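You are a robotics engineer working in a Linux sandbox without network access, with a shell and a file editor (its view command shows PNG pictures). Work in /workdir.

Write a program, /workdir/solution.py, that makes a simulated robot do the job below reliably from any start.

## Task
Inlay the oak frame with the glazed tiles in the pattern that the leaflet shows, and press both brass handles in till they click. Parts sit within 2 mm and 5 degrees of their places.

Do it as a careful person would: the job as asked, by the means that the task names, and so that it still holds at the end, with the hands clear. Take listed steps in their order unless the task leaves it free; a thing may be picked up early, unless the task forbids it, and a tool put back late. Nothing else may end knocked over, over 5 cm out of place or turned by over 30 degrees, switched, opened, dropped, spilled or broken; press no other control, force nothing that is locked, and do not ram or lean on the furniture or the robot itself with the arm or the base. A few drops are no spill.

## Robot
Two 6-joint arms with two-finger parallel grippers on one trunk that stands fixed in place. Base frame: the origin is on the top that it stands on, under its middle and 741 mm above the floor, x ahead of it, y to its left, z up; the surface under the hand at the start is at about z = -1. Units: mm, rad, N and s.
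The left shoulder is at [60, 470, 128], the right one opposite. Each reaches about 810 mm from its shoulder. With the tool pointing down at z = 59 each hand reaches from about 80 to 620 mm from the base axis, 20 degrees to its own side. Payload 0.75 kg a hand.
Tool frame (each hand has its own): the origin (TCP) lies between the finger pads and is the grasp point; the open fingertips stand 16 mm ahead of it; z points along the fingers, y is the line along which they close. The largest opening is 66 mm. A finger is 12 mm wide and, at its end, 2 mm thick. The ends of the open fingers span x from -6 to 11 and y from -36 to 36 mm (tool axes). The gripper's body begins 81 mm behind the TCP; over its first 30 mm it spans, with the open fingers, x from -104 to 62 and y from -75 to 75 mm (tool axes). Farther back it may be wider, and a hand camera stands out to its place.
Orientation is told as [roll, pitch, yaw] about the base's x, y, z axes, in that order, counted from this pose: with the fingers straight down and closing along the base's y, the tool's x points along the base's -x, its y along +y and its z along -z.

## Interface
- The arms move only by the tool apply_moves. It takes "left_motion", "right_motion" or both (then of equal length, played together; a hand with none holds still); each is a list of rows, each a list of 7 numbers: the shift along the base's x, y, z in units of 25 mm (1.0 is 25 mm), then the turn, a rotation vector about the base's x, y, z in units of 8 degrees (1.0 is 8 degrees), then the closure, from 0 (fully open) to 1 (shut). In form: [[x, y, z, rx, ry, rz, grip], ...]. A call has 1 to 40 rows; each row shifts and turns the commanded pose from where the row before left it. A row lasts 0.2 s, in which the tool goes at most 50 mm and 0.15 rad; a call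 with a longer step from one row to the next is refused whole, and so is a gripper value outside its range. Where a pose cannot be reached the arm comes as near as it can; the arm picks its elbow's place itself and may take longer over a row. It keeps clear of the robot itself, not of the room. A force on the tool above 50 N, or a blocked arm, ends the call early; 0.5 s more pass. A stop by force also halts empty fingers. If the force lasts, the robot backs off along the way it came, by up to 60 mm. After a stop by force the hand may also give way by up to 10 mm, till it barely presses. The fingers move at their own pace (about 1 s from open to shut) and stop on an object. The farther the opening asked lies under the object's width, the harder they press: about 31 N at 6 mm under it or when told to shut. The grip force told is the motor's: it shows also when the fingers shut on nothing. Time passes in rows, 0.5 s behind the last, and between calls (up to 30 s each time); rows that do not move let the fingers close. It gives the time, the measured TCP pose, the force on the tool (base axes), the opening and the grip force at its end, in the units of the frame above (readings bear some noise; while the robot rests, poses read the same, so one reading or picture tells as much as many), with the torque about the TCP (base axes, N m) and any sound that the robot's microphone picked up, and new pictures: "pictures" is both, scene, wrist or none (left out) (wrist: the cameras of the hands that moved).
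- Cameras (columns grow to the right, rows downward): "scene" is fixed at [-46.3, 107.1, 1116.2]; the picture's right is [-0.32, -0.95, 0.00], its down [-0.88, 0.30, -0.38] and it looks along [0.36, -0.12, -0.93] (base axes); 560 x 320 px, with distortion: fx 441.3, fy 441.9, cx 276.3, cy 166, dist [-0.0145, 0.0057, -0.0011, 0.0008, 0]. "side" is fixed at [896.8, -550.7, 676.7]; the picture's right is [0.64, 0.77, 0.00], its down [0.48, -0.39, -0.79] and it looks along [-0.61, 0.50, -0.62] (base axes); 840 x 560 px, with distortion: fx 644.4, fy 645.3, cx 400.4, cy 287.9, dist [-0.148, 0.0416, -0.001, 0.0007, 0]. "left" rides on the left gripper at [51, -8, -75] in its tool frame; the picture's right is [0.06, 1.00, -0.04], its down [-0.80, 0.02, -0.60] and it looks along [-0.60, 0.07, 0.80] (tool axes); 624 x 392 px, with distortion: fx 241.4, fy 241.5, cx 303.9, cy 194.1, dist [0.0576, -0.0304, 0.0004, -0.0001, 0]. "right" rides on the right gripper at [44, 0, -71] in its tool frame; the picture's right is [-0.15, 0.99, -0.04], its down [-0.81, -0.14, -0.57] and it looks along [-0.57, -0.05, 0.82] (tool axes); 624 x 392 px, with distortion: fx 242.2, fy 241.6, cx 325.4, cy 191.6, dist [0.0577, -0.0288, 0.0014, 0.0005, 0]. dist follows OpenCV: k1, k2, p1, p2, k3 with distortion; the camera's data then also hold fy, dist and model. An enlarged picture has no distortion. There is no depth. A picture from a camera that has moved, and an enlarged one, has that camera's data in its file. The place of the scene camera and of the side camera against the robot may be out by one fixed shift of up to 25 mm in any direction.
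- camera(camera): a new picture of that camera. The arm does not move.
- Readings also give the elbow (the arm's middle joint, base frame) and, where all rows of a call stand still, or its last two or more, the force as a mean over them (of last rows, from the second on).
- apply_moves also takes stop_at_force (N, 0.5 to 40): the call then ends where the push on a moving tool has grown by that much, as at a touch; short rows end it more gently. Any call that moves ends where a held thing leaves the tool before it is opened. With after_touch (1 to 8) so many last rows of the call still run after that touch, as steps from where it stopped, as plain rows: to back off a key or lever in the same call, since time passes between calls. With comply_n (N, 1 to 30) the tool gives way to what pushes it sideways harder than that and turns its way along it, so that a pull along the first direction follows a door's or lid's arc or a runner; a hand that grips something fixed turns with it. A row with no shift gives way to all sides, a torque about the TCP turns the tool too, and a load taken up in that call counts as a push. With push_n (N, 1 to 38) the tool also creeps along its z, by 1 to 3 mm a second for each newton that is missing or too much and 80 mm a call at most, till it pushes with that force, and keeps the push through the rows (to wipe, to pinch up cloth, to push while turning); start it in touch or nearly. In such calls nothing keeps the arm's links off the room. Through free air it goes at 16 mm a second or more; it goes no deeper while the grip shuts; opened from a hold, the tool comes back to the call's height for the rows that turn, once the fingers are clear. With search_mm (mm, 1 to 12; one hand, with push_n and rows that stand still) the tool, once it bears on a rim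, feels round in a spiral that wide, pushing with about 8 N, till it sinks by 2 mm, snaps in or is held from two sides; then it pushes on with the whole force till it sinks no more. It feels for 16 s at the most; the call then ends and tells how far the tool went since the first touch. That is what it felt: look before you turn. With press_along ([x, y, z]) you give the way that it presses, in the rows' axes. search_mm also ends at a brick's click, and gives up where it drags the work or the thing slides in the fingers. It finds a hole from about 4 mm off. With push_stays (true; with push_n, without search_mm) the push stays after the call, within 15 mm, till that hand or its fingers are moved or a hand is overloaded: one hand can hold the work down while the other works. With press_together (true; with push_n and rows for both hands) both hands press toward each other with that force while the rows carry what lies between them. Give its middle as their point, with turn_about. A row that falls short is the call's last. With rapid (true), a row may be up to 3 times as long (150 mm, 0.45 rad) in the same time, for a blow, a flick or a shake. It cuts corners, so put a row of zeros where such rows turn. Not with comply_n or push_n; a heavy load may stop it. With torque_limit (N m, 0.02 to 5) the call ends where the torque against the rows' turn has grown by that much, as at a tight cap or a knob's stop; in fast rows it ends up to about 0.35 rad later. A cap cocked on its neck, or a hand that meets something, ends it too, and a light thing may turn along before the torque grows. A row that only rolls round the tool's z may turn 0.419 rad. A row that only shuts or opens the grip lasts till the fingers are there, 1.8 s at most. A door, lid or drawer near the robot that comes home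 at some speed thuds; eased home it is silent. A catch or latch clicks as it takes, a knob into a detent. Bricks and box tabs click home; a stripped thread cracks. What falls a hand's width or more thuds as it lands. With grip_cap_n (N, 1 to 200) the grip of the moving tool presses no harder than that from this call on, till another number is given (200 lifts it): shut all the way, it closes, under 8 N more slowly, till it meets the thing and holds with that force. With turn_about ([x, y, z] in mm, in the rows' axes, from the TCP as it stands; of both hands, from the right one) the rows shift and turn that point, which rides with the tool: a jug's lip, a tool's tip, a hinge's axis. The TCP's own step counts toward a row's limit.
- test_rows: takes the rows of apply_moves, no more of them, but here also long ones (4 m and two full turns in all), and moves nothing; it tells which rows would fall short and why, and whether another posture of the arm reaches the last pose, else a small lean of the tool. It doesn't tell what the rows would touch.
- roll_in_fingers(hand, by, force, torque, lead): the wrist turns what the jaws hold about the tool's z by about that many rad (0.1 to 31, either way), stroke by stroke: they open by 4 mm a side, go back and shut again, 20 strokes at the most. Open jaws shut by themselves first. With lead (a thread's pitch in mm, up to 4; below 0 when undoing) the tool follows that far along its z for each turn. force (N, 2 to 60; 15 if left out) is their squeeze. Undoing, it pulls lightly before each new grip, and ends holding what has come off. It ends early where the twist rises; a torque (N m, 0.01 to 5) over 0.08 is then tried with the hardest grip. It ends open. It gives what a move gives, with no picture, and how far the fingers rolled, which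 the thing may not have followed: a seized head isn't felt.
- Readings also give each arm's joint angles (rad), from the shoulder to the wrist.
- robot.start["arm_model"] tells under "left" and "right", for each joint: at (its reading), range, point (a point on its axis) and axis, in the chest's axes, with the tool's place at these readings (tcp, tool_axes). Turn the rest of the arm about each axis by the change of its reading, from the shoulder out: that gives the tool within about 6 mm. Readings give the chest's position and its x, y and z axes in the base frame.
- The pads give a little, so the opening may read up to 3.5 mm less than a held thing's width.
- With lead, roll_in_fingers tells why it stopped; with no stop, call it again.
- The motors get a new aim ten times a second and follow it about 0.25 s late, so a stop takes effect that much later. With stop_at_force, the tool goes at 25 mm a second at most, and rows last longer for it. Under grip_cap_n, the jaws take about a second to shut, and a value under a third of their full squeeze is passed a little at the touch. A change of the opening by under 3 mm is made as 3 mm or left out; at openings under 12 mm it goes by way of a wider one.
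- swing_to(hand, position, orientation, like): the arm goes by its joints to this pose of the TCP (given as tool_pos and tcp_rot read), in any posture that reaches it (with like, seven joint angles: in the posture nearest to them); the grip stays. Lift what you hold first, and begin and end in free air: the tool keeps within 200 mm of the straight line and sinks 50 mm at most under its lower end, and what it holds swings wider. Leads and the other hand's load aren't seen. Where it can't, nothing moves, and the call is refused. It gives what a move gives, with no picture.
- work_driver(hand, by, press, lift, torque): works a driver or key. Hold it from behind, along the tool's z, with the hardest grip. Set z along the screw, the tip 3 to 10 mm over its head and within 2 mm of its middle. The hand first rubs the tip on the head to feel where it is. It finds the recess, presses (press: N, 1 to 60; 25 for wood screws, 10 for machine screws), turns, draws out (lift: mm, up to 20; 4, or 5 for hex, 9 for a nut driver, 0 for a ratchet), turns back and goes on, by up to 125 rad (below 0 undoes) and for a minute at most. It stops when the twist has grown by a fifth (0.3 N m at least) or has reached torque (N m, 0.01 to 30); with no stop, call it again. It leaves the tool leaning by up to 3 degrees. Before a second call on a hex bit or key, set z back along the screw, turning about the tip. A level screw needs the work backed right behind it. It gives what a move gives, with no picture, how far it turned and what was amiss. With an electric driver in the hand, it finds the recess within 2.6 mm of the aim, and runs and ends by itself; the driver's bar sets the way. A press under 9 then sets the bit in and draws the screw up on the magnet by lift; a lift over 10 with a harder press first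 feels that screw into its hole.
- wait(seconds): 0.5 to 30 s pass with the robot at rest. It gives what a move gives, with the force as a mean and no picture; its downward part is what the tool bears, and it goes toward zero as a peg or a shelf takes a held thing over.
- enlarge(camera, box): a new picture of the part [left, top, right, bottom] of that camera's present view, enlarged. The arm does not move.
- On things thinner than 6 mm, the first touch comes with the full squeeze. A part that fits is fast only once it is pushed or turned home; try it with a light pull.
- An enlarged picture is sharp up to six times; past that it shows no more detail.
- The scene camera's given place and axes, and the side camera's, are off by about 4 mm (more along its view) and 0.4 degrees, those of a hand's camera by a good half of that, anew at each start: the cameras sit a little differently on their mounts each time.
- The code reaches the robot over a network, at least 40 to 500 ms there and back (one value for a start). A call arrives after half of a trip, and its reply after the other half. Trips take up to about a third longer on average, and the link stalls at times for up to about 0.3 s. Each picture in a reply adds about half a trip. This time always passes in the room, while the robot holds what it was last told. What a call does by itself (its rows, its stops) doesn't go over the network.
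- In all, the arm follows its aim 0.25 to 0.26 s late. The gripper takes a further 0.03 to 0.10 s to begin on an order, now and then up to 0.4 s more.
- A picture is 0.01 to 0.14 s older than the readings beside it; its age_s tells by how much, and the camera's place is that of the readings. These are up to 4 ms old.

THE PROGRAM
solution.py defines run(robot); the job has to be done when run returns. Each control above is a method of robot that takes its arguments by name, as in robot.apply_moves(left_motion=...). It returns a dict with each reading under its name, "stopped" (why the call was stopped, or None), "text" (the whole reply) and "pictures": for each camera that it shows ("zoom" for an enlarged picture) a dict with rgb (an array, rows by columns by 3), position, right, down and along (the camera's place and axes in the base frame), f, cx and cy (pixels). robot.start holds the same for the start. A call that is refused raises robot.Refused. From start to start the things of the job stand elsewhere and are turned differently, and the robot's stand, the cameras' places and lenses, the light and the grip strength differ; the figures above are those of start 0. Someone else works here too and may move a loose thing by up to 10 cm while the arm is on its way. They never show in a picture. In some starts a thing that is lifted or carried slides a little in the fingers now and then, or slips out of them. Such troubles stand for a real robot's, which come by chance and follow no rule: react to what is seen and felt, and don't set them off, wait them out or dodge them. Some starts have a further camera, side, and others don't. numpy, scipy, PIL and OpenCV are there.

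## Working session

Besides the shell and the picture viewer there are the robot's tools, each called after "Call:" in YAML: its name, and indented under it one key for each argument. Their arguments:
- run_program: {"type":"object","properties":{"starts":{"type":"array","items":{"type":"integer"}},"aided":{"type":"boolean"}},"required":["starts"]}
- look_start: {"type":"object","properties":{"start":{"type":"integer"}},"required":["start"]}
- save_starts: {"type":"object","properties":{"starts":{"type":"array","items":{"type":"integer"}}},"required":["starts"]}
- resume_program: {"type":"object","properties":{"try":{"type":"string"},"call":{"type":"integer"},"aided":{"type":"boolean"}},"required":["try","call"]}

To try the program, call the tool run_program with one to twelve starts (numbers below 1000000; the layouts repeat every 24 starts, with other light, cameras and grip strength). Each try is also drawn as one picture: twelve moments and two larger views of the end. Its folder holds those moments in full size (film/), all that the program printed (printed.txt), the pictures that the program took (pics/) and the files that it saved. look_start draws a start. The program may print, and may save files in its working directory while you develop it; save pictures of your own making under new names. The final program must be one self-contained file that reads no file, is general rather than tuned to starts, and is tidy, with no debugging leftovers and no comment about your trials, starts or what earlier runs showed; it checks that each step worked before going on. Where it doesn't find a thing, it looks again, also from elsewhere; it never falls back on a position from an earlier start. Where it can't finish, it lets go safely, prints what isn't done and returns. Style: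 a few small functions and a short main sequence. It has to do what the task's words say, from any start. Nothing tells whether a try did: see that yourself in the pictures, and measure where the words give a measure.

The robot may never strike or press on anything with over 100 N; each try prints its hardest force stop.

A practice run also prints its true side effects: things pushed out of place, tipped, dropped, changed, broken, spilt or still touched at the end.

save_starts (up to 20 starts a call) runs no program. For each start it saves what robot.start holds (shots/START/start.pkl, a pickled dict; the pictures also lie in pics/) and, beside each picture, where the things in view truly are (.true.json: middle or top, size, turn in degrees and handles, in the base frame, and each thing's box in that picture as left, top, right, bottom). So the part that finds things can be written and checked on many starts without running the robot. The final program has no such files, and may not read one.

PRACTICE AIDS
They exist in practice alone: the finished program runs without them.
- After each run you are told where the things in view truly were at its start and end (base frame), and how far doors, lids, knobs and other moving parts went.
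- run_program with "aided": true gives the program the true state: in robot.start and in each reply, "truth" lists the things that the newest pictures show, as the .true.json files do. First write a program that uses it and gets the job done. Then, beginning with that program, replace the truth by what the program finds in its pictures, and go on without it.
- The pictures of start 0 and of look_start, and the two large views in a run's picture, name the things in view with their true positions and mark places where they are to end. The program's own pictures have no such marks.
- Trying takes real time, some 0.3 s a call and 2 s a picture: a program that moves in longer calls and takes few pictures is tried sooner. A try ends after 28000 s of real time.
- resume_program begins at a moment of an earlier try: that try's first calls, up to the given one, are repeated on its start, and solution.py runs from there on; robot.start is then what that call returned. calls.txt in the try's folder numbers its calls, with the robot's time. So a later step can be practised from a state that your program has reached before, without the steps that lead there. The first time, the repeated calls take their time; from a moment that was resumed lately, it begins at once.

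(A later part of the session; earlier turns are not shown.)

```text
[42]    rms [0.53 0.54 0.62 0.53 0.37 0.3 ] [ 2.67 18.24  2.8  -0.  ]
[44] right 110 130 True [ 0.14 -0.02 -0.55 -0.    0.   -0.  ]
[44]    rms [0.56 0.58 0.63 0.57 0.38 0.33] [ 2.57 17.88  3.15 -0.  ]
[46] right 70 180 True [-0.45  1.41 -0.93 -0.   -0.    0.  ]
[46]    rms [0.53 0.64 0.67 0.55 0.42 0.33] [ 2.6  17.85  3.25 -0.  ]
[64] frame [326.5   3.1  20.2   0.    0.   90.4]
[85]   renew 0.97 [ 0.1 -0.1  0.  -0.   0.  -0. ]

start 103: the program did not end by itself; ended at 126 s after 85 calls; force stops 0; side effects: none; picture: runs/021_start103/film.png
truly, at the start (base frame, mm): red square tile middle [416.0, -416.0, 16.0], turned 34.0 degrees; red square tile middle [426.0, -560.0, 4.0], turned -175.0 degrees; yellow square tile middle [248.0, -381.0, 16.0], turned 33.0 degrees; yellow square tile middle [354.0, 282.0, 16.0], turned 96.0 degrees; teal square tile middle [286.0, 367.0, 16.0], turned -92.0 degrees; teal square tile middle [151.0, 282.0, 12.0], turned -50.0 degrees; teal square tile middle [235.0, 152.0, 16.0], turned -167.0 degrees; teal square tile middle [386.0, -242.0, 16.0], turned 91.0 degrees; white large triangle tile middle [522.0, -331.0, 16.0], turned -143.0 degrees; white large triangle tile middle [474.0, 262.0, 16.0], turned -138.0 degrees; white large triangle tile middle [319.0, -366.0, 16.0], turned -77.0 degrees; white large triangle tile middle [229.0, 237.0, 16.0], turned 79.0 degrees; yellow large triangle tile middle [557.0, -393.0, 4.0], turned 25.0 degrees; yellow large triangle tile middle [491.0, -70.0, 16.0], turned 66.0 degrees; red small triangle tile middle [468.0, -248.0, 16.0], turned -165.0 degrees; red small triangle tile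 middle [455.0, 339.0, 16.0], turned -57.0 degrees
truly, at the end (base frame, mm): red square tile middle [416.0, -416.0, 16.0], turned 34.0 degrees; red square tile middle [426.0, -560.0, 4.0], turned -175.0 degrees; yellow square tile middle [248.0, -381.0, 16.0], turned 33.0 degrees; yellow square tile middle [354.0, 282.0, 16.0], turned 96.0 degrees; teal square tile middle [286.0, 367.0, 16.0], turned -92.0 degrees; teal square tile middle [151.0, 282.0, 12.0], turned -50.0 degrees; teal square tile middle [235.0, 152.0, 16.0], turned -167.0 degrees; teal square tile middle [386.0, -242.0, 16.0], turned 91.0 degrees; white large triangle tile middle [522.0, -331.0, 16.0], turned -143.0 degrees; white large triangle tile middle [474.0, 262.0, 16.0], turned -138.0 degrees; white large triangle tile middle [319.0, -366.0, 16.0], turned -77.0 degrees; white large triangle tile middle [229.0, 237.0, 16.0], turned 79.0 degrees; yellow large triangle tile middle [557.0, -393.0, 4.0], turned 25.0 degrees; yellow large triangle tile middle [491.0, -70.0, 16.0], turned 66.0 degrees; red small triangle tile middle [468.0, -248.0, 16.0], turned -165.0 degrees; red small triangle tile middle [455.0, 339.0, 16.0], turned -57.0 degrees
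[15] left 170 70 True [ 1.34  0.27  2.26 -0.01 -0.    0.  ]
[15]    rms [0. 0. 0. 0. 0. 0.] [ 5.04 12.38  8.53 -0.  ]
[17] left 130 0 True [ 0.5  -0.75  0.21  0.   -0.    0.  ]
[17]    rms [0.01 0.18 0.1  0.32 0.03 0.62] [ 6.15 10.75  9.9   0.  ]
[19] left 110 -40 True [ 0.74 -0.68 -0.88  0.    0.   -0.  ]
[19]    rms [0.05 0.31 0.29 0.76 0.21 0.46] [ 7.11 10.14 10.83 -0.  ]
[21] left 120 20 True [ 1.83  0.29  0.59  0.   -0.01 -0.01]
[21]    rms [0.31 0.56 0.24 0.7  0.37 0.39] [6.92 9.75 7.55 0.  ]
[23] left 110 90 True [ 0.37 -0.34 -0.08  0.   -0.   -0.  ]
[23]    rms [0.83 0.79 0.4  0.69 0.35 0.38] [ 6.88 10.42  7.4  -0.  ]
[25] left 70 100 True [ 0.37 -0.73 -0.18  0.   -0.   -0.  ]
[25]    rms [1.42 1.14 0.21 0.95 0.77 0.34] [ 6.3  10.55  7.3   0.  ]
[27] left 110 130 True [ 1.24  1.69 -1.85  0.    0.   -0.  ]
[27]    rms [1.54 1.03 0.44 0.91 0.74 0.52] [ 6.23 10.55  7.08  0.  ]
[29] left 70 180 True [ 0.47 -0.63  0.34  0.    0.   -0.  ]
[29]    rms [1.51 1.   0.52 0.95 0.74 0.55] [ 6.19 10.78  7.39 -0.  ]
[32] right 170 70 True [ 0.23  0.77  0.35  0.   -0.    0.  ]
[32]    rms [1.43 0.93 0.51 0.9  0.7  0.51] [ 3.95  9.66  7.22 -0.  ]
[34] right 130 0 True [-0.27  0.36  1.58  0.   -0.   -0.  ]
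[34]    rms [1.36 0.88 0.48 0.85 0.67 0.49] [ 1.76  8.64  7.35 -0.01]
[36] right 110 -40 True [ 0.46 -0.57  1.12  0.   -0.   -0.  ]
[36]    rms [1.3  0.84 0.46 0.94 0.67 0.68] [ 1.69  8.66  7.31 -0.01]
[38] right 120 20 True [1.08 1.14 0.34 0.   0.   0.  ]
[38]    rms [1.26 0.81 0.45 0.89 0.65 0.7 ] [ 1.71  8.64  7.35 -0.01]
[40] right 110 90 True [-1.13 -0.36  0.98 -0.   -0.   -0.  ]
[40]    rms [1.21 0.85 0.55 0.87 0.66 0.72] [ 1.37  8.34  7.16 -0.01]
[42] right 70 100 True [ 0.68 -0.37  0.54 -0.   -0.    0.  ]
[42]    rms [1.21 0.88 0.61 0.9  0.65 0.7 ] [ 1.73  8.44  7.33 -0.01]
[44] right 110 130 True [-0.19  0.09  0.13  0.01  0.   -0.  ]
[44]    rms [1.24 0.82 0.6  0.89 0.62 0.68] [ 1.58  8.36  7.41 -0.01]
[46] right 70 180 True [ 0.08 -0.15  1.44  0.    0.   -0.  ]
[46]    rms [1.23 0.77 0.62 0.93 0.97 0.64] [ 1.59  8.26  7.08 -0.01]
[64] frame [304.9 -57.8  19.3   0.    0.   94.7]
[85]   renew 0.99 [-0.  -0.1  0.   0.   0.  -0. ]

start 106: the program ran to its end; ended at 1307 s after 1281 calls; force stops 0; side effects: none; picture: runs/021_start106/film.png
truly, at the start (base frame, mm): red square tile middle [296.0, 256.0, 10.0], turned -82.0 degrees; red square tile middle [541.0, -463.0, 6.0], turned -60.0 degrees; yellow square tile middle [212.0, -360.0, 10.0], turned -127.0 degrees; yellow square tile middle [374.0, -259.0, 10.0], turned 61.0 degrees; teal square tile middle [434.0, 266.0, 10.0], turned 73.0 degrees; teal square tile middle [229.0, 298.0, 10.0], turned 70.0 degrees; teal square tile middle [213.0, 405.0, 10.0], turned 172.0 degrees; teal square tile middle [345.0, -327.0, 10.0], turned 71.0 degrees; white large triangle tile middle [367.0, -549.0, -2.0], turned 136.0 degrees; white large triangle tile middle [371.0, 354.0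, 10.0], turned 169.0 degrees; white large triangle tile middle [302.0, 194.0, 10.0], turned 55.0 degrees; white large triangle tile middle [121.0, 306.0, -2.0], turned -13.0 degrees; yellow large triangle tile middle [431.0, -513.0, -2.0], turned 99.0 degrees; yellow large triangle tile middle [241.0, -471.0, 10.0], turned -155.0 degrees; red small triangle tile middle [467.0, -206.0, 10.0], turned -156.0 degrees; red small triangle tile middle [409.0, 427.0, 10.0], turned -12.0 degrees
truly, at the end (base frame, mm): red square tile middle [290.0, 2.0, 20.0], turned -40.0 degrees; red square tile middle [297.0, -73.0, 20.0], turned -40.0 degrees; yellow square tile middle [255.0, -39.0, 20.0], turned -130.0 degrees; yellow square tile middle [331.0, -32.0, 20.0], turned 49.0 degrees; teal square tile middle [249.0, 37.0, 20.0], turned 50.0 degrees; teal square tile middle [325.0, 44.0, 20.0], turned 50.0 degrees; teal square tile middle [262.0, -114.0, 20.0], turned -40.0 degrees; teal square tile middle [338.0, -107.0, 20.0], turned 50.0 degrees; white large triangle tile middle [355.0, -68.0, 20.0], turned 95.0 degrees; white large triangle tile middle [347.0, 8.0, 20.0], turned 95.0 degrees; white large triangle tile middle [239.0, -78.0, 20.0], turned -85.0 degrees; white large triangle tile middle [232.0, -3.0, 20.0], turned -85.0 degrees; yellow large triangle tile middle [285.0, 60.0, 20.0], turned -175.0 degrees; yellow large triangle tile middle [302.0, -130.0, 20.0], turned 5.0 degrees; red small triangle tile middle [226.0, 56.0, 20.0], turned -84.0 degrees; red small triangle tile middle [344.0, 66.0, 20.0], turned -175.0 degrees

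start 107: the program did not end by itself; ended at 115 s after 83 calls; force stops 0; side effects: none; picture: runs/021_start107/film.png
truly, at the start (base frame, mm): red square tile middle [386.0, -433.0, 3.0], turned -157.0 degrees; red square tile middle [393.0, -261.0, 15.0], turned -83.0 degrees; yellow square tile middle [281.0, 372.0, 15.0], turned 55.0 degrees; yellow square tile middle [339.0, -150.0, 15.0], turned 112.0 degrees; teal square tile middle [190.0, -270.0, 9.0], turned -19.0 degrees; teal square tile middle [499.0, 391.0, 15.0], turned -143.0 degrees; teal square tile middle [248.0, 301.0, 15.0], turned 78.0 degrees; teal square tile middle [403.0, 367.0, 15.0], turned 167.0 degrees; white large triangle tile middle [490.0, -422.0, 3.0], turned -174.0 degrees; white large triangle tile middle [332.0, 430.0, 15.0], turned -84.0 degrees; white large triangle tile middle [259.0, -371.0, 15.0], turned 54.0 degrees; white large triangle tile middle [198.0, 421.0, 15.0], turned 75.0 degrees; yellow large triangle tile middle [539.0, -286.0, 3.0], turned 139.0 degrees; yellow large triangle tile middle [355.0, 264.0, 15.0], turned -97.0 degrees; red small triangle tile middle [467.0, -118.0, 15.0], turned -139.0 degrees; red small triangle tile middle [466.0, 444.0, 15.0], turned -178.0 degrees
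truly, at the end (base frame, mm): red square tile middle [386.0, -433.0, 3.0], turned -157.0 degrees; red square tile middle [393.0, -261.0, 15.0], turned -83.0 degrees; yellow square tile middle [281.0, 372.0, 15.0], turned 55.0 degrees; yellow square tile middle [339.0, -150.0, 15.0], turned 112.0 degrees; teal square tile middle [190.0, -270.0, 9.0], turned -19.0 degrees; teal square tile middle [499.0, 391.0, 15.0], turned -143.0 degrees; teal square tile middle [248.0, 301.0, 15.0], turned 78.0 degrees; teal square tile middle [403.0, 367.0, 15.0], turned 167.0 degrees; white large triangle tile middle [490.0, -422.0, 3.0], turned -174.0 degrees; white large triangle tile middle [332.0, 430.0, 15.0], turned -84.0 degrees; white large triangle tile middle [259.0, -371.0, 15.0], turned 54.0 degrees; white large triangle tile middle [198.0, 421.0, 15.0], turned 75.0 degrees; yellow large triangle tile middle [539.0, -286.0, 3.0], turned 139.0 degrees; yellow large triangle tile middle [355.0, 264.0, 15.0], turned -97.0 degrees; red small triangle tile middle [467.0, -118.0, 15.0], turned -139.0 degrees; red small triangle tile middle [466.0, 444.0, 15.0], turned -178.0 degrees
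[15] left 170 70 True [ 1.15  0.59  1.89 -0.   -0.   -0.  ]
[15]    rms [0. 0. 0. 0. 0. 0.] [ -1.41 -10.29  16.41  -0.  ]
[17] left 130 0 True [-0.71 -0.78 -0.07 -0.   -0.    0.01]
[17]    rms [0.13 0.01 0.09 0.33 0.24 0.87] [ -2.29 -10.34  20.48  -0.01]
[19] left 110 -40 True [ 0.58  0.03 -0.4  -0.   -0.    0.  ]
[19]    rms [0.82 0.16 0.44 0.55 0.3  0.74] [ -3.14 -11.26  22.19  -0.  ]
[21] left 120 20 True [-0.71 -0.9   1.11 -0.   -0.   -0.  ]
[21]    rms [0.84 0.54 0.38 0.67 0.52 0.65] [ -2.7  -11.4   20.14   0.  ]
[23] left 110 90 True [-0.06 -1.16  0.58  0.    0.   -0.  ]
[23]    rms [0.89 0.81 0.48 0.55 0.36 0.65] [ -3.71 -10.82  19.96   0.  ]
[25] left 70 100 True [ 1.49  1.45  1.5   0.   -0.   -0.  ]
[25]    rms [0.91 1.06 0.58 0.6  0.41 0.59] [ -4.01 -10.7   19.57  -0.  ]
[27] left 110 130 True [ 1.21 -0.19  0.43 -0.    0.   -0.  ]
[27]    rms [1.12 0.92 0.41 0.62 0.44 0.58] [ -4.03 -11.13  19.05   0.  ]
[29] left 70 180 True [ 0.3  -0.16 -0.75  0.   -0.   -0.  ]
[29]    rms [1.08 0.88 0.39 0.58 0.38 0.58] [ -3.96 -11.18  19.16   0.  ]
[32] right 170 70 True [3.79 1.43 0.05 0.   0.   0.  ]
[32]    rms [1.02 0.85 0.36 0.55 0.37 0.55] [ 0.98 -8.14 19.27  0.01]
[34] right 110 -40 True [ 0.46 -0.22 -0.97 -0.    0.    0.  ]
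[34]    rms [0.95 0.83 0.38 0.52 0.36 0.52] [ 2.25 -7.26 19.45  0.02]
[36] right 120 20 True [ 0.14  0.27 -1.06 -0.   -0.    0.01]
[36]    rms [0.89 0.88 0.4  0.57 0.4  0.68] [ 2.2  -7.1  19.92  0.02]
[38] right 110 90 True [ 0.36  0.64  1.41  0.   -0.    0.  ]
[38]    rms [0.88 0.87 0.38 0.58 0.52 0.7 ] [ 2.64 -6.78 20.05  0.02]
[40] right 70 100 True [ 1.05  0.3  -0.22 -0.    0.    0.  ]
[40]    rms [0.81 0.93 0.53 0.68 0.56 0.65] [ 3.66 -5.64 19.67  0.02]
[42] right 110 130 True [ 2.41  0.2  -0.17  0.    0.    0.  ]
[42]    rms [0.78 0.93 0.58 0.64 0.51 0.66] [ 3.54 -5.78 19.99  0.02]
[44] right 70 180 True [ 0.7   1.66 -0.64 -0.    0.    0.  ]
[44]    rms [0.8  0.91 0.55 0.64 0.6  0.67] [ 3.64 -5.87 19.97  0.02]
[62] frame [316.8  74.5  18.2   0.    0.   92.3]
[83]   renew 0.99 [0. 0. 0. 0. 0. 0.]

start 108: the program ran to its end; ended at 1803 s after 1521 calls; force stops 0; side effects: none; picture: runs/021_start108/film.png
truly, at the start (base frame, mm): red square tile middle [305.0, -312.0, 11.0], turned 3.0 degrees; red square tile middle [322.0, -425.0, 7.0], turned 98.0 degrees; yellow square tile middle [351.0, -168.0, 11.0], turned 27.0 degrees; yellow square tile middle [383.0, -371.0, 11.0], turned -102.0 degrees; teal square tile middle [289.0, 422.0, 11.0], turned 133.0 degrees; teal square tile middle [225.0, 359.0, 11.0], turned -4.0 degrees; teal square tile middle [481.0, 501.0, 9.0], turned 49.0 degrees; teal square tile middle [368.0, 406.0, 11.0], turned 13.0 degrees; white large triangle tile middle [483.0, -268.0, 11.0], turned 116.0 degrees; white large triangle tile middle [465.0, -394.0, 11.0], turned -83.0 degrees; white large triangle tile middle [131.0, -309.0, -1.0], turned -121.0 degrees; white large triangle tile middle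 [137.0, 281.0, -1.0], turned -166.0 degrees; yellow large triangle tile middle [465.0, 420.0, 11.0], turned 14.0 degrees; yellow large triangle tile middle [345.0, 240.0, 11.0], turned -11.0 degrees; red small triangle tile middle [477.0, -135.0, 11.0], turned 48.0 degrees; red small triangle tile middle [318.0, 508.0, 8.0], turned 178.0 degrees
truly, at the end (base frame, mm): red square tile middle [299.0, 81.0, 21.0], turned 45.0 degrees; red square tile middle [299.0, 4.0, 21.0], turned 134.0 degrees; yellow square tile middle [261.0, 42.0, 21.0], turned 45.0 degrees; yellow square tile middle [337.0, 42.0, 21.0], turned -45.0 degrees; teal square tile middle [261.0, -34.0, 21.0], turned 135.0 degrees; teal square tile middle [262.0, 117.0, 21.0], turned -45.0 degrees; teal square tile middle [337.0, -34.0, 21.0], turned -46.0 degrees; teal square tile middle [337.0, 117.0, 21.0], turned -45.0 degrees; white large triangle tile middle [357.0, 80.0, 21.0], turned 89.0 degrees; white large triangle tile middle [241.0, 4.0, 21.0], turned -90.0 degrees; white large triangle tile middle [357.0, 4.0, 21.0], turned 90.0 degrees; white large triangle tile middle [241.0, 80.0, 21.0], turned -91.0 degrees; yellow large triangle tile middle [299.0, -54.0, 21.0], turned 0.0 degrees; yellow large triangle tile middle [299.0, 137.0, 21.0], turned 180.0 degrees; red small triangle tile middle [358.0, -54.0, 21.0], turned 90.0 degrees; red small triangle tile middle [359.0, 138.0, 21.0], turned -90.0 degrees

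start 110: the program did not end by itself; ended at 118 s after 85 calls; force stops 0; side effects: none; picture: runs/021_start110/film.png
truly, at the start (base frame, mm): red square tile middle [413.0, -444.0, 9.0], turned 1.0 degrees; red square tile middle [505.0, -305.0, 10.0], turned 0.0 degrees; yellow square tile middle [252.0, 217.0, 12.0], turned -21.0 degrees; yellow square tile middle [357.0, -180.0, 12.0], turned 29.0 degrees; teal square tile middle [201.0, -306.0, 12.0], turned -143.0 degrees; teal square tile middle [188.0, 296.0, 6.0], turned 87.0 degrees; teal square tile middle [451.0, 432.0, 12.0], turned -42.0 degrees; teal square tile middle [350.0, 294.0, 12.0], turned -151.0 degrees; white large triangle tile middle [456.0, -373.0, 12.0], turned 173.0 degrees; white large triangle tile middle [489.0, 286.0, 12.0], turned 151.0 degrees; white large triangle tile middle [71.0, -271.0, 0.0], turned -163.0 degrees; white large triangle tile middle [363.0, -286.0, 12.0], turned 166.0 degrees; yellow large triangle tile middle [338.0, 220.0, 12.0], turned 43.0 degrees; yellow large triangle tile middle [249.0, 420.0, 12.0], turned -87.0 degrees; red small triangle tile middle [454.0, -173.0, 12.0], turned 158.0 degrees; red small triangle tile middle [486.0, 374.0, 12.0], turned -59.0 degrees
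truly, at the end (base frame, mm): red square tile middle [413.0, -444.0, 9.0], turned 1.0 degrees; red square tile middle [505.0, -305.0, 10.0], turned 0.0 degrees; yellow square tile middle [252.0, 217.0, 12.0], turned -21.0 degrees; yellow square tile middle [357.0, -180.0, 12.0], turned 29.0 degrees; teal square tile middle [201.0, -306.0, 12.0], turned -143.0 degrees; teal square tile middle [188.0, 296.0, 6.0], turned 87.0 degrees; teal square tile middle [451.0, 432.0, 12.0], turned -42.0 degrees; teal square tile middle [350.0, 294.0, 12.0], turned -151.0 degrees; white large triangle tile middle [456.0, -373.0, 12.0], turned 173.0 degrees; white large triangle tile middle [489.0, 286.0, 12.0], turned 151.0 degrees; white large triangle tile middle [71.0, -271.0, 0.0], turned -163.0 degrees; white large triangle tile middle [363.0, -286.0, 12.0], turned 166.0 degrees; yellow large triangle tile middle [338.0, 220.0, 12.0], turned 43.0 degrees; yellow large triangle tile middle [249.0, 420.0, 12.0], turned -87.0 degrees; red small triangle tile middle [454.0, -173.0, 12.0], turned 158.0 degrees; red small triangle tile middle [486.0, 374.0, 12.0], turned -59.0 degrees
[15] left 170 70 True [ 0.13  1.43  0.96 -0.   -0.    0.  ]
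[15]    rms [0. 0. 0. 0. 0. 0.] [19.    2.16  6.15 -0.  ]
[17] left 130 0 True [ 0.24 -0.25  0.18  0.   -0.    0.  ]
[17]    rms [0.11 0.14 0.   0.45 0.15 0.41] [13.08  2.48  7.18  0.01]
[19] left 110 -40 True [-0.11  0.29  0.3  -0.   -0.    0.  ]
[19]    rms [0.45 0.09 0.28 0.81 0.13 0.68] [14.09  2.83  2.51  0.01]
[21] left 120 20 True [-0.36  0.26  0.07 -0.   -0.   -0.  ]
[21]    rms [0.53 0.41 0.4  0.84 0.79 0.74] [15.74  3.12  6.11  0.  ]
[23] left 110 90 True [-0.17 -0.6   1.45 -0.   -0.   -0.  ]
[23]    rms [0.42 0.56 0.47 0.78 0.8  0.72] [15.56  3.52  6.69  0.  ]
[25] left 70 100 True [-0.38 -0.24  0.56  0.    0.   -0.  ]
[25]    rms [0.31 0.55 0.5  0.79 0.76 0.65] [15.67  3.96  6.57  0.  ]
[27] left 110 130 True [-0.43  0.1   1.28 -0.   -0.    0.  ]
[27]    rms [0.34 0.5  0.46 0.76 0.71 0.63] [15.5   3.82  6.58  0.  ]
[29] left 70 180 True [0.7  1.19 0.07 0.   0.   0.  ]
[29]    rms [0.41 0.53 0.49 0.69 0.66 0.63] [15.54  4.06  6.69  0.  ]
[32] right 170 70 True [ 2.56  2.02 -2.45  0.01 -0.   -0.  ]
[32]    rms [0.38 0.51 0.46 0.65 0.63 0.59] [15.02  3.8   6.71  0.  ]
[34] right 130 0 True [ 0.48  0.7   1.38 -0.    0.   -0.  ]
[34]    rms [0.36 0.48 0.44 0.63 0.6  0.56] [13.45  2.91  6.7  -0.  ]
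[36] right 110 -40 True [-0.8   0.16 -0.59  0.   -0.   -0.  ]
[36]    rms [0.55 0.46 0.48 0.64 0.61 1.01] [14.08  3.17  6.22 -0.  ]
[38] right 120 20 True [ 0.26 -1.03  0.61  0.   -0.    0.  ]
[38]    rms [0.65 0.56 0.74 0.6  0.59 1.05] [14.1  3.2  6.4 -0. ]
[40] right 110 90 True [-0.05 -0.26 -0.07  0.   -0.    0.  ]
[40]    rms [0.76 0.78 0.79 0.6  0.73 1.07] [13.83  2.75  5.89 -0.  ]
[42] right 70 100 True [ 0.57  1.42  1.07 -0.   -0.    0.  ]
[42]    rms [0.71 1.08 0.78 0.8  0.72 1.02] [13.66  2.54  5.84 -0.  ]
[44] right 110 130 True [-0.53 -0.9  -0.84  0.    0.    0.  ]
[44]    rms [0.88 1.12 0.77 0.8  0.81 0.99] [13.69  2.06  6.19  0.  ]
[46] right 70 180 True [-0.46  2.09  0.99  0.    0.    0.  ]
[46]    rms [0.89 1.11 0.82 0.81 0.97 0.97] [13.93  2.09  5.77  0.  ]
[64] frame [315.9  15.7  13.9   0.    0.   89. ]
[85]   renew 0.98 [ 0.  -0.1  0.   0.  -0.  -0. ]

start 115: the program did not end by itself; ended at 120 s after 85 calls; force stops 0; side effects: none; picture: runs/021_start115/film.png
truly, at the start (base frame, mm): red square tile middle [467.0, -466.0, 5.0], turned 57.0 degrees; red square tile middle [525.0, -254.0, -2.0], turned 87.0 degrees; yellow square tile middle [249.0, -235.0, 10.0], turned -128.0 degrees; yellow square tile middle [328.0, -184.0, 10.0], turned -47.0 degrees; teal square tile middle [373.0, 431.0, 10.0], turned 0.0 degrees; teal square tile middle [252.0, 423.0, 10.0], turned -57.0 degrees; teal square tile middle [215.0, 212.0, 10.0], turned -80.0 degrees; teal square tile middle [399.0, 299.0, 10.0], turned -106.0 degrees; white large triangle tile middle [356.0, 251.0, 10.0], turned 40.0 degrees; white large triangle tile middle [462.0, 445.0, 10.0], turned 180.0 degrees; white large triangle tile middle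 [72.0, -310.0, -2.0], turned -18.0 degrees; white large triangle tile middle [174.0, 361.0, -2.0], turned 12.0 degrees; yellow large triangle tile middle [352.0, -281.0, 10.0], turned -36.0 degrees; yellow large triangle tile middle [391.0, -391.0, 10.0], turned 0.0 degrees; red small triangle tile middle [461.0, -170.0, 10.0], turned -93.0 degrees; red small triangle tile middle [489.0, 380.0, 10.0], turned -143.0 degrees
truly, at the end (base frame, mm): red square tile middle [467.0, -466.0, 5.0], turned 57.0 degrees; red square tile middle [525.0, -254.0, -2.0], turned 87.0 degrees; yellow square tile middle [249.0, -235.0, 10.0], turned -128.0 degrees; yellow square tile middle [328.0, -184.0, 10.0], turned -47.0 degrees; teal square tile middle [373.0, 431.0, 10.0], turned 0.0 degrees; teal square tile middle [252.0, 423.0, 10.0], turned -57.0 degrees; teal square tile middle [215.0, 212.0, 10.0], turned -80.0 degrees; teal square tile middle [399.0, 299.0, 10.0], turned -106.0 degrees; white large triangle tile middle [356.0, 251.0, 10.0], turned 40.0 degrees; white large triangle tile middle [462.0, 445.0, 10.0], turned 180.0 degrees; white large triangle tile middle [72.0, -310.0, -2.0], turned -18.0 degrees; white large triangle tile middle [174.0, 361.0, -2.0], turned 12.0 degrees; yellow large triangle tile middle [352.0, -281.0, 10.0], turned -36.0 degrees; yellow large triangle tile middle [391.0, -391.0, 10.0], turned 0.0 degrees; red small triangle tile middle [461.0, -170.0, 10.0], turned -93.0 degrees; red small triangle tile middle [489.0, 380.0, 10.0], turned -143.0 degrees
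[15] left 170 70 True [ 0.75 -0.95  2.37  0.    0.   -0.  ]
[15]    rms [0. 0. 0. 0. 0. 0.] [26.95 -2.84 16.05 -0.01]
[17] left 130 0 True [ 3.02  0.62  0.93 -0.   -0.    0.  ]
[17]    rms [0.11 0.05 0.16 0.14 0.01 0.02] [26.11 -5.51 12.76 -0.  ]
[19] left 110 -40 True [-0.91  0.3  -0.23 -0.    0.   -0.  ]
[19]    rms [0.73 0.37 0.74 1.04 0.39 0.03] [27.11 -8.74  8.23 -0.  ]
[21] left 120 20 True [ 0.32  0.73  0.32  0.   -0.   -0.01]
[21]    rms [0.74 0.35 1.29 0.89 1.01 0.32] [26.48 -9.27 10.49 -0.  ]
[23] left 110 90 True [-0.2  -0.37  0.23 -0.   -0.   -0.  ]
[23]    rms [0.65 0.79 1.18 0.85 1.1  0.61] [26.47 -8.67  9.07 -0.  ]
[25] left 70 100 True [1.17 0.75 0.21 0.   0.   0.  ]
[25]    rms [1.24 1.03 1.32 0.86 1.16 0.49] [26.39 -8.29 10.95 -0.  ]
[27] left 110 130 True [-0.45  0.88 -0.05 -0.    0.   -0.  ]
[27]    rms [1.39 1.01 1.19 0.89 1.25 0.62] [25.46 -7.66 12.35 -0.  ]
[29] left 70 180 True [-0.02  0.12  0.26  0.    0.   -0.  ]
[29]    rms [1.33 1.15 1.33 0.98 1.19 0.52] [26.03 -7.62 11.72 -0.01]
[32] right 170 70 True [ 0.98  0.05  4.59  0.   -0.   -0.  ]
[32]    rms [1.24 1.08 1.25 0.93 1.18 0.5 ] [ 16.75 -12.99  11.53  -0.03]
[34] right 130 0 True [0.32 0.62 0.41 0.   0.   0.  ]
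[34]    rms [1.18 1.03 1.19 0.9  1.15 0.48] [ 14.07 -14.55  11.38  -0.03]
[36] right 110 -40 True [-1.18 -0.45 -0.18 -0.   -0.    0.  ]
[36]    rms [1.14 1.07 1.25 0.86 1.31 0.44] [ 13.81 -15.33  11.39  -0.03]
[38] right 120 20 True [ 0.62  0.35  0.21 -0.   -0.    0.  ]
[38]    rms [1.16 1.16 1.3  0.85 1.36 0.47] [ 15.54 -14.91  11.88  -0.03]
[40] right 110 90 True [ 0.73 -0.11 -0.09 -0.    0.    0.  ]
[40]    rms [1.14 1.22 1.39 0.93 1.2  0.6 ] [ 15.22 -15.5   11.66  -0.03]
[42] right 70 100 True [ 1.07  0.04 -0.13 -0.    0.   -0.  ]
[42]    rms [1.17 1.34 1.36 1.07 1.33 0.74] [ 15.09 -16.03  11.62  -0.03]
[44] right 110 130 True [ 0.65 -0.58  0.89  0.   -0.    0.  ]
[44]    rms [1.36 1.43 1.48 1.08 1.07 0.77] [ 15.43 -16.59  12.3   -0.02]
[46] right 70 180 True [0.4  0.93 0.35 0.   0.   0.  ]
[46]    rms [1.3  1.41 1.44 1.07 1.09 0.8 ] [ 15.39 -16.81  12.33  -0.02]
[64] frame [314.1  17.1  13.    0.    0.   86.6]
[85]   renew 0.97 [-0.   0.1  0.   0.   0.   0. ]

start 116: the program ran to its end; ended at 4670 s after 1979 calls; force stops 0; side effects: none; picture: runs/021_start116/film.png
truly, at the start (base frame, mm): red square tile middle [425.0, -288.0, 10.0], turned 77.0 degrees; red square tile middle [330.0, 446.0, 10.0], turned -114.0 degrees; yellow square tile middle [312.0, -350.0, 10.0], turned 71.0 degrees; yellow square tile middle [238.0, 276.0, 10.0], turned 56.0 degrees; teal square tile middle [149.0, -230.0, 4.0], turned 63.0 degrees; teal square tile middle [46.0, 287.0, -2.0], turned 140.0 degrees; teal square tile middle [302.0, -185.0, 10.0], turned -39.0 degrees; teal square tile middle [498.0, 429.0, 8.0], turned 160.0 degrees; white large triangle tile middle [378.0, 240.0, 10.0], turned -92.0 degrees; white large triangle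 tile middle [344.0, 362.0, 10.0], turned 177.0 degrees; white large triangle tile middle [56.0, -278.0, -2.0], turned 172.0 degrees; white large triangle tile middle [147.0, 315.0, -2.0], turned -2.0 degrees; yellow large triangle tile middle [462.0, -384.0, 10.0], turned -174.0 degrees; yellow large triangle tile middle [334.0, -263.0, 10.0], turned 164.0 degrees; red small triangle tile middle [394.0, -151.0, 10.0], turned -72.0 degrees; red small triangle tile middle [428.0, 509.0, 7.0], turned -119.0 degrees
truly, at the end (base frame, mm): red square tile middle [293.0, 6.0, 20.0], turned 134.0 degrees; red square tile middle [295.0, 83.0, 20.0], turned -137.0 degrees; yellow square tile middle [331.0, 44.0, 20.0], turned 44.0 degrees; yellow square tile middle [256.0, 46.0, 20.0], turned 44.0 degrees; teal square tile middle [254.0, -30.0, 20.0], turned 44.0 degrees; teal square tile middle [258.0, 122.0, 20.0], turned -136.0 degrees; teal square tile middle [329.0, -32.0, 20.0], turned -46.0 degrees; teal square tile middle [334.0, 120.0, 20.0], turned 133.0 degrees; white large triangle tile middle [238.0, 84.0, 20.0], turned -91.0 degrees; white large triangle tile middle [353.0, 81.0, 20.0], turned 88.0 degrees; white large triangle tile middle [351.0, 6.0, 20.0], turned 89.0 degrees; white large triangle tile middle [236.0, 8.0, 20.0], turned -92.0 degrees; yellow large triangle tile middle [292.0, -51.0, 20.0], turned -2.0 degrees; yellow large triangle tile middle [296.0, 140.0, 20.0], turned 179.0 degrees; red small triangle tile middle [233.0, -50.0, 20.0], turned -1.0 degrees; red small triangle tile middle [428.0, 509.0, 7.0], turned -119.0 degrees

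start 119: the program ran to its end; ended at 1302 s after 1259 calls; force stops 0; side effects: none; picture: runs/021_start119/film.png
truly, at the start (base frame, mm): red square tile middle [421.0, -468.0, 7.0], turned 151.0 degrees; red square tile middle [520.0, -337.0, 0.0], turned -158.0 degrees; yellow square tile middle [229.0, -305.0, 12.0], turned -17.0 degrees; yellow square tile middle [292.0, 307.0, 12.0], turned -140.0 degrees; teal square tile middle [334.0, 395.0, 12.0], turned 133.0 degrees; teal square tile middle [354.0, -193.0, 12.0], turned 101.0 degrees; teal square tile middle [226.0, 215.0, 12.0], turned -164.0 degrees; teal square tile middle [393.0, 304.0, 12.0], turned -59.0 degrees; white large triangle tile middle [369.0, 198.0, 12.0], turned 89.0 degrees; white large triangle tile middle [444.0, -351.0, 12.0], turned -89.0 degrees; white large triangle tile middle [160.0, -297.0, 3.0], turned -168.0 degrees; white large triangle tile middle [227.0, 358.0, 12.0], turned 113.0 degrees; yellow large triangle tile middle [324.0, -306.0, 12.0], turned 57.0 degrees; yellow large triangle tile middle [468.0, 302.0, 12.0], turned 108.0 degrees; red small triangle tile middle [443.0, -164.0, 12.0], turned -161.0 degrees; red small triangle tile middle [214.0, 461.0, 8.0], turned -144.0 degrees
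truly, at the end (base frame, mm): red square tile middle [310.0, -32.0, 22.0], turned -138.0 degrees; red square tile middle [314.0, 44.0, 22.0], turned -138.0 degrees; yellow square tile middle [274.0, 9.0, 22.0], turned -48.0 degrees; yellow square tile middle [350.0, 6.0, 22.0], turned -138.0 degrees; teal square tile middle [346.0, -71.0, 22.0], turned 132.0 degrees; teal square tile middle [269.0, -67.0, 22.0], turned 132.0 degrees; teal square tile middle [279.0, 85.0, 22.0], turned -138.0 degrees; teal square tile middle [354.0, 81.0, 22.0], turned -49.0 degrees; white large triangle tile middle [372.0, 42.0, 22.0], turned 86.0 degrees; white large triangle tile middle [252.0, -27.0, 22.0], turned -93.0 degrees; white large triangle tile middle [368.0, -35.0, 22.0], turned 86.0 degrees; white large triangle tile middle [257.0, 48.0, 22.0], turned -93.0 degrees; yellow large triangle tile middle [306.0, -88.0, 22.0], turned -3.0 degrees; yellow large triangle tile middle [318.0, 102.0, 22.0], turned 177.0 degrees; red small triangle tile middle [247.0, -86.0, 22.0], turned -4.0 degrees; red small triangle tile middle [376.0, 100.0, 22.0], turned 177.0 degrees
```

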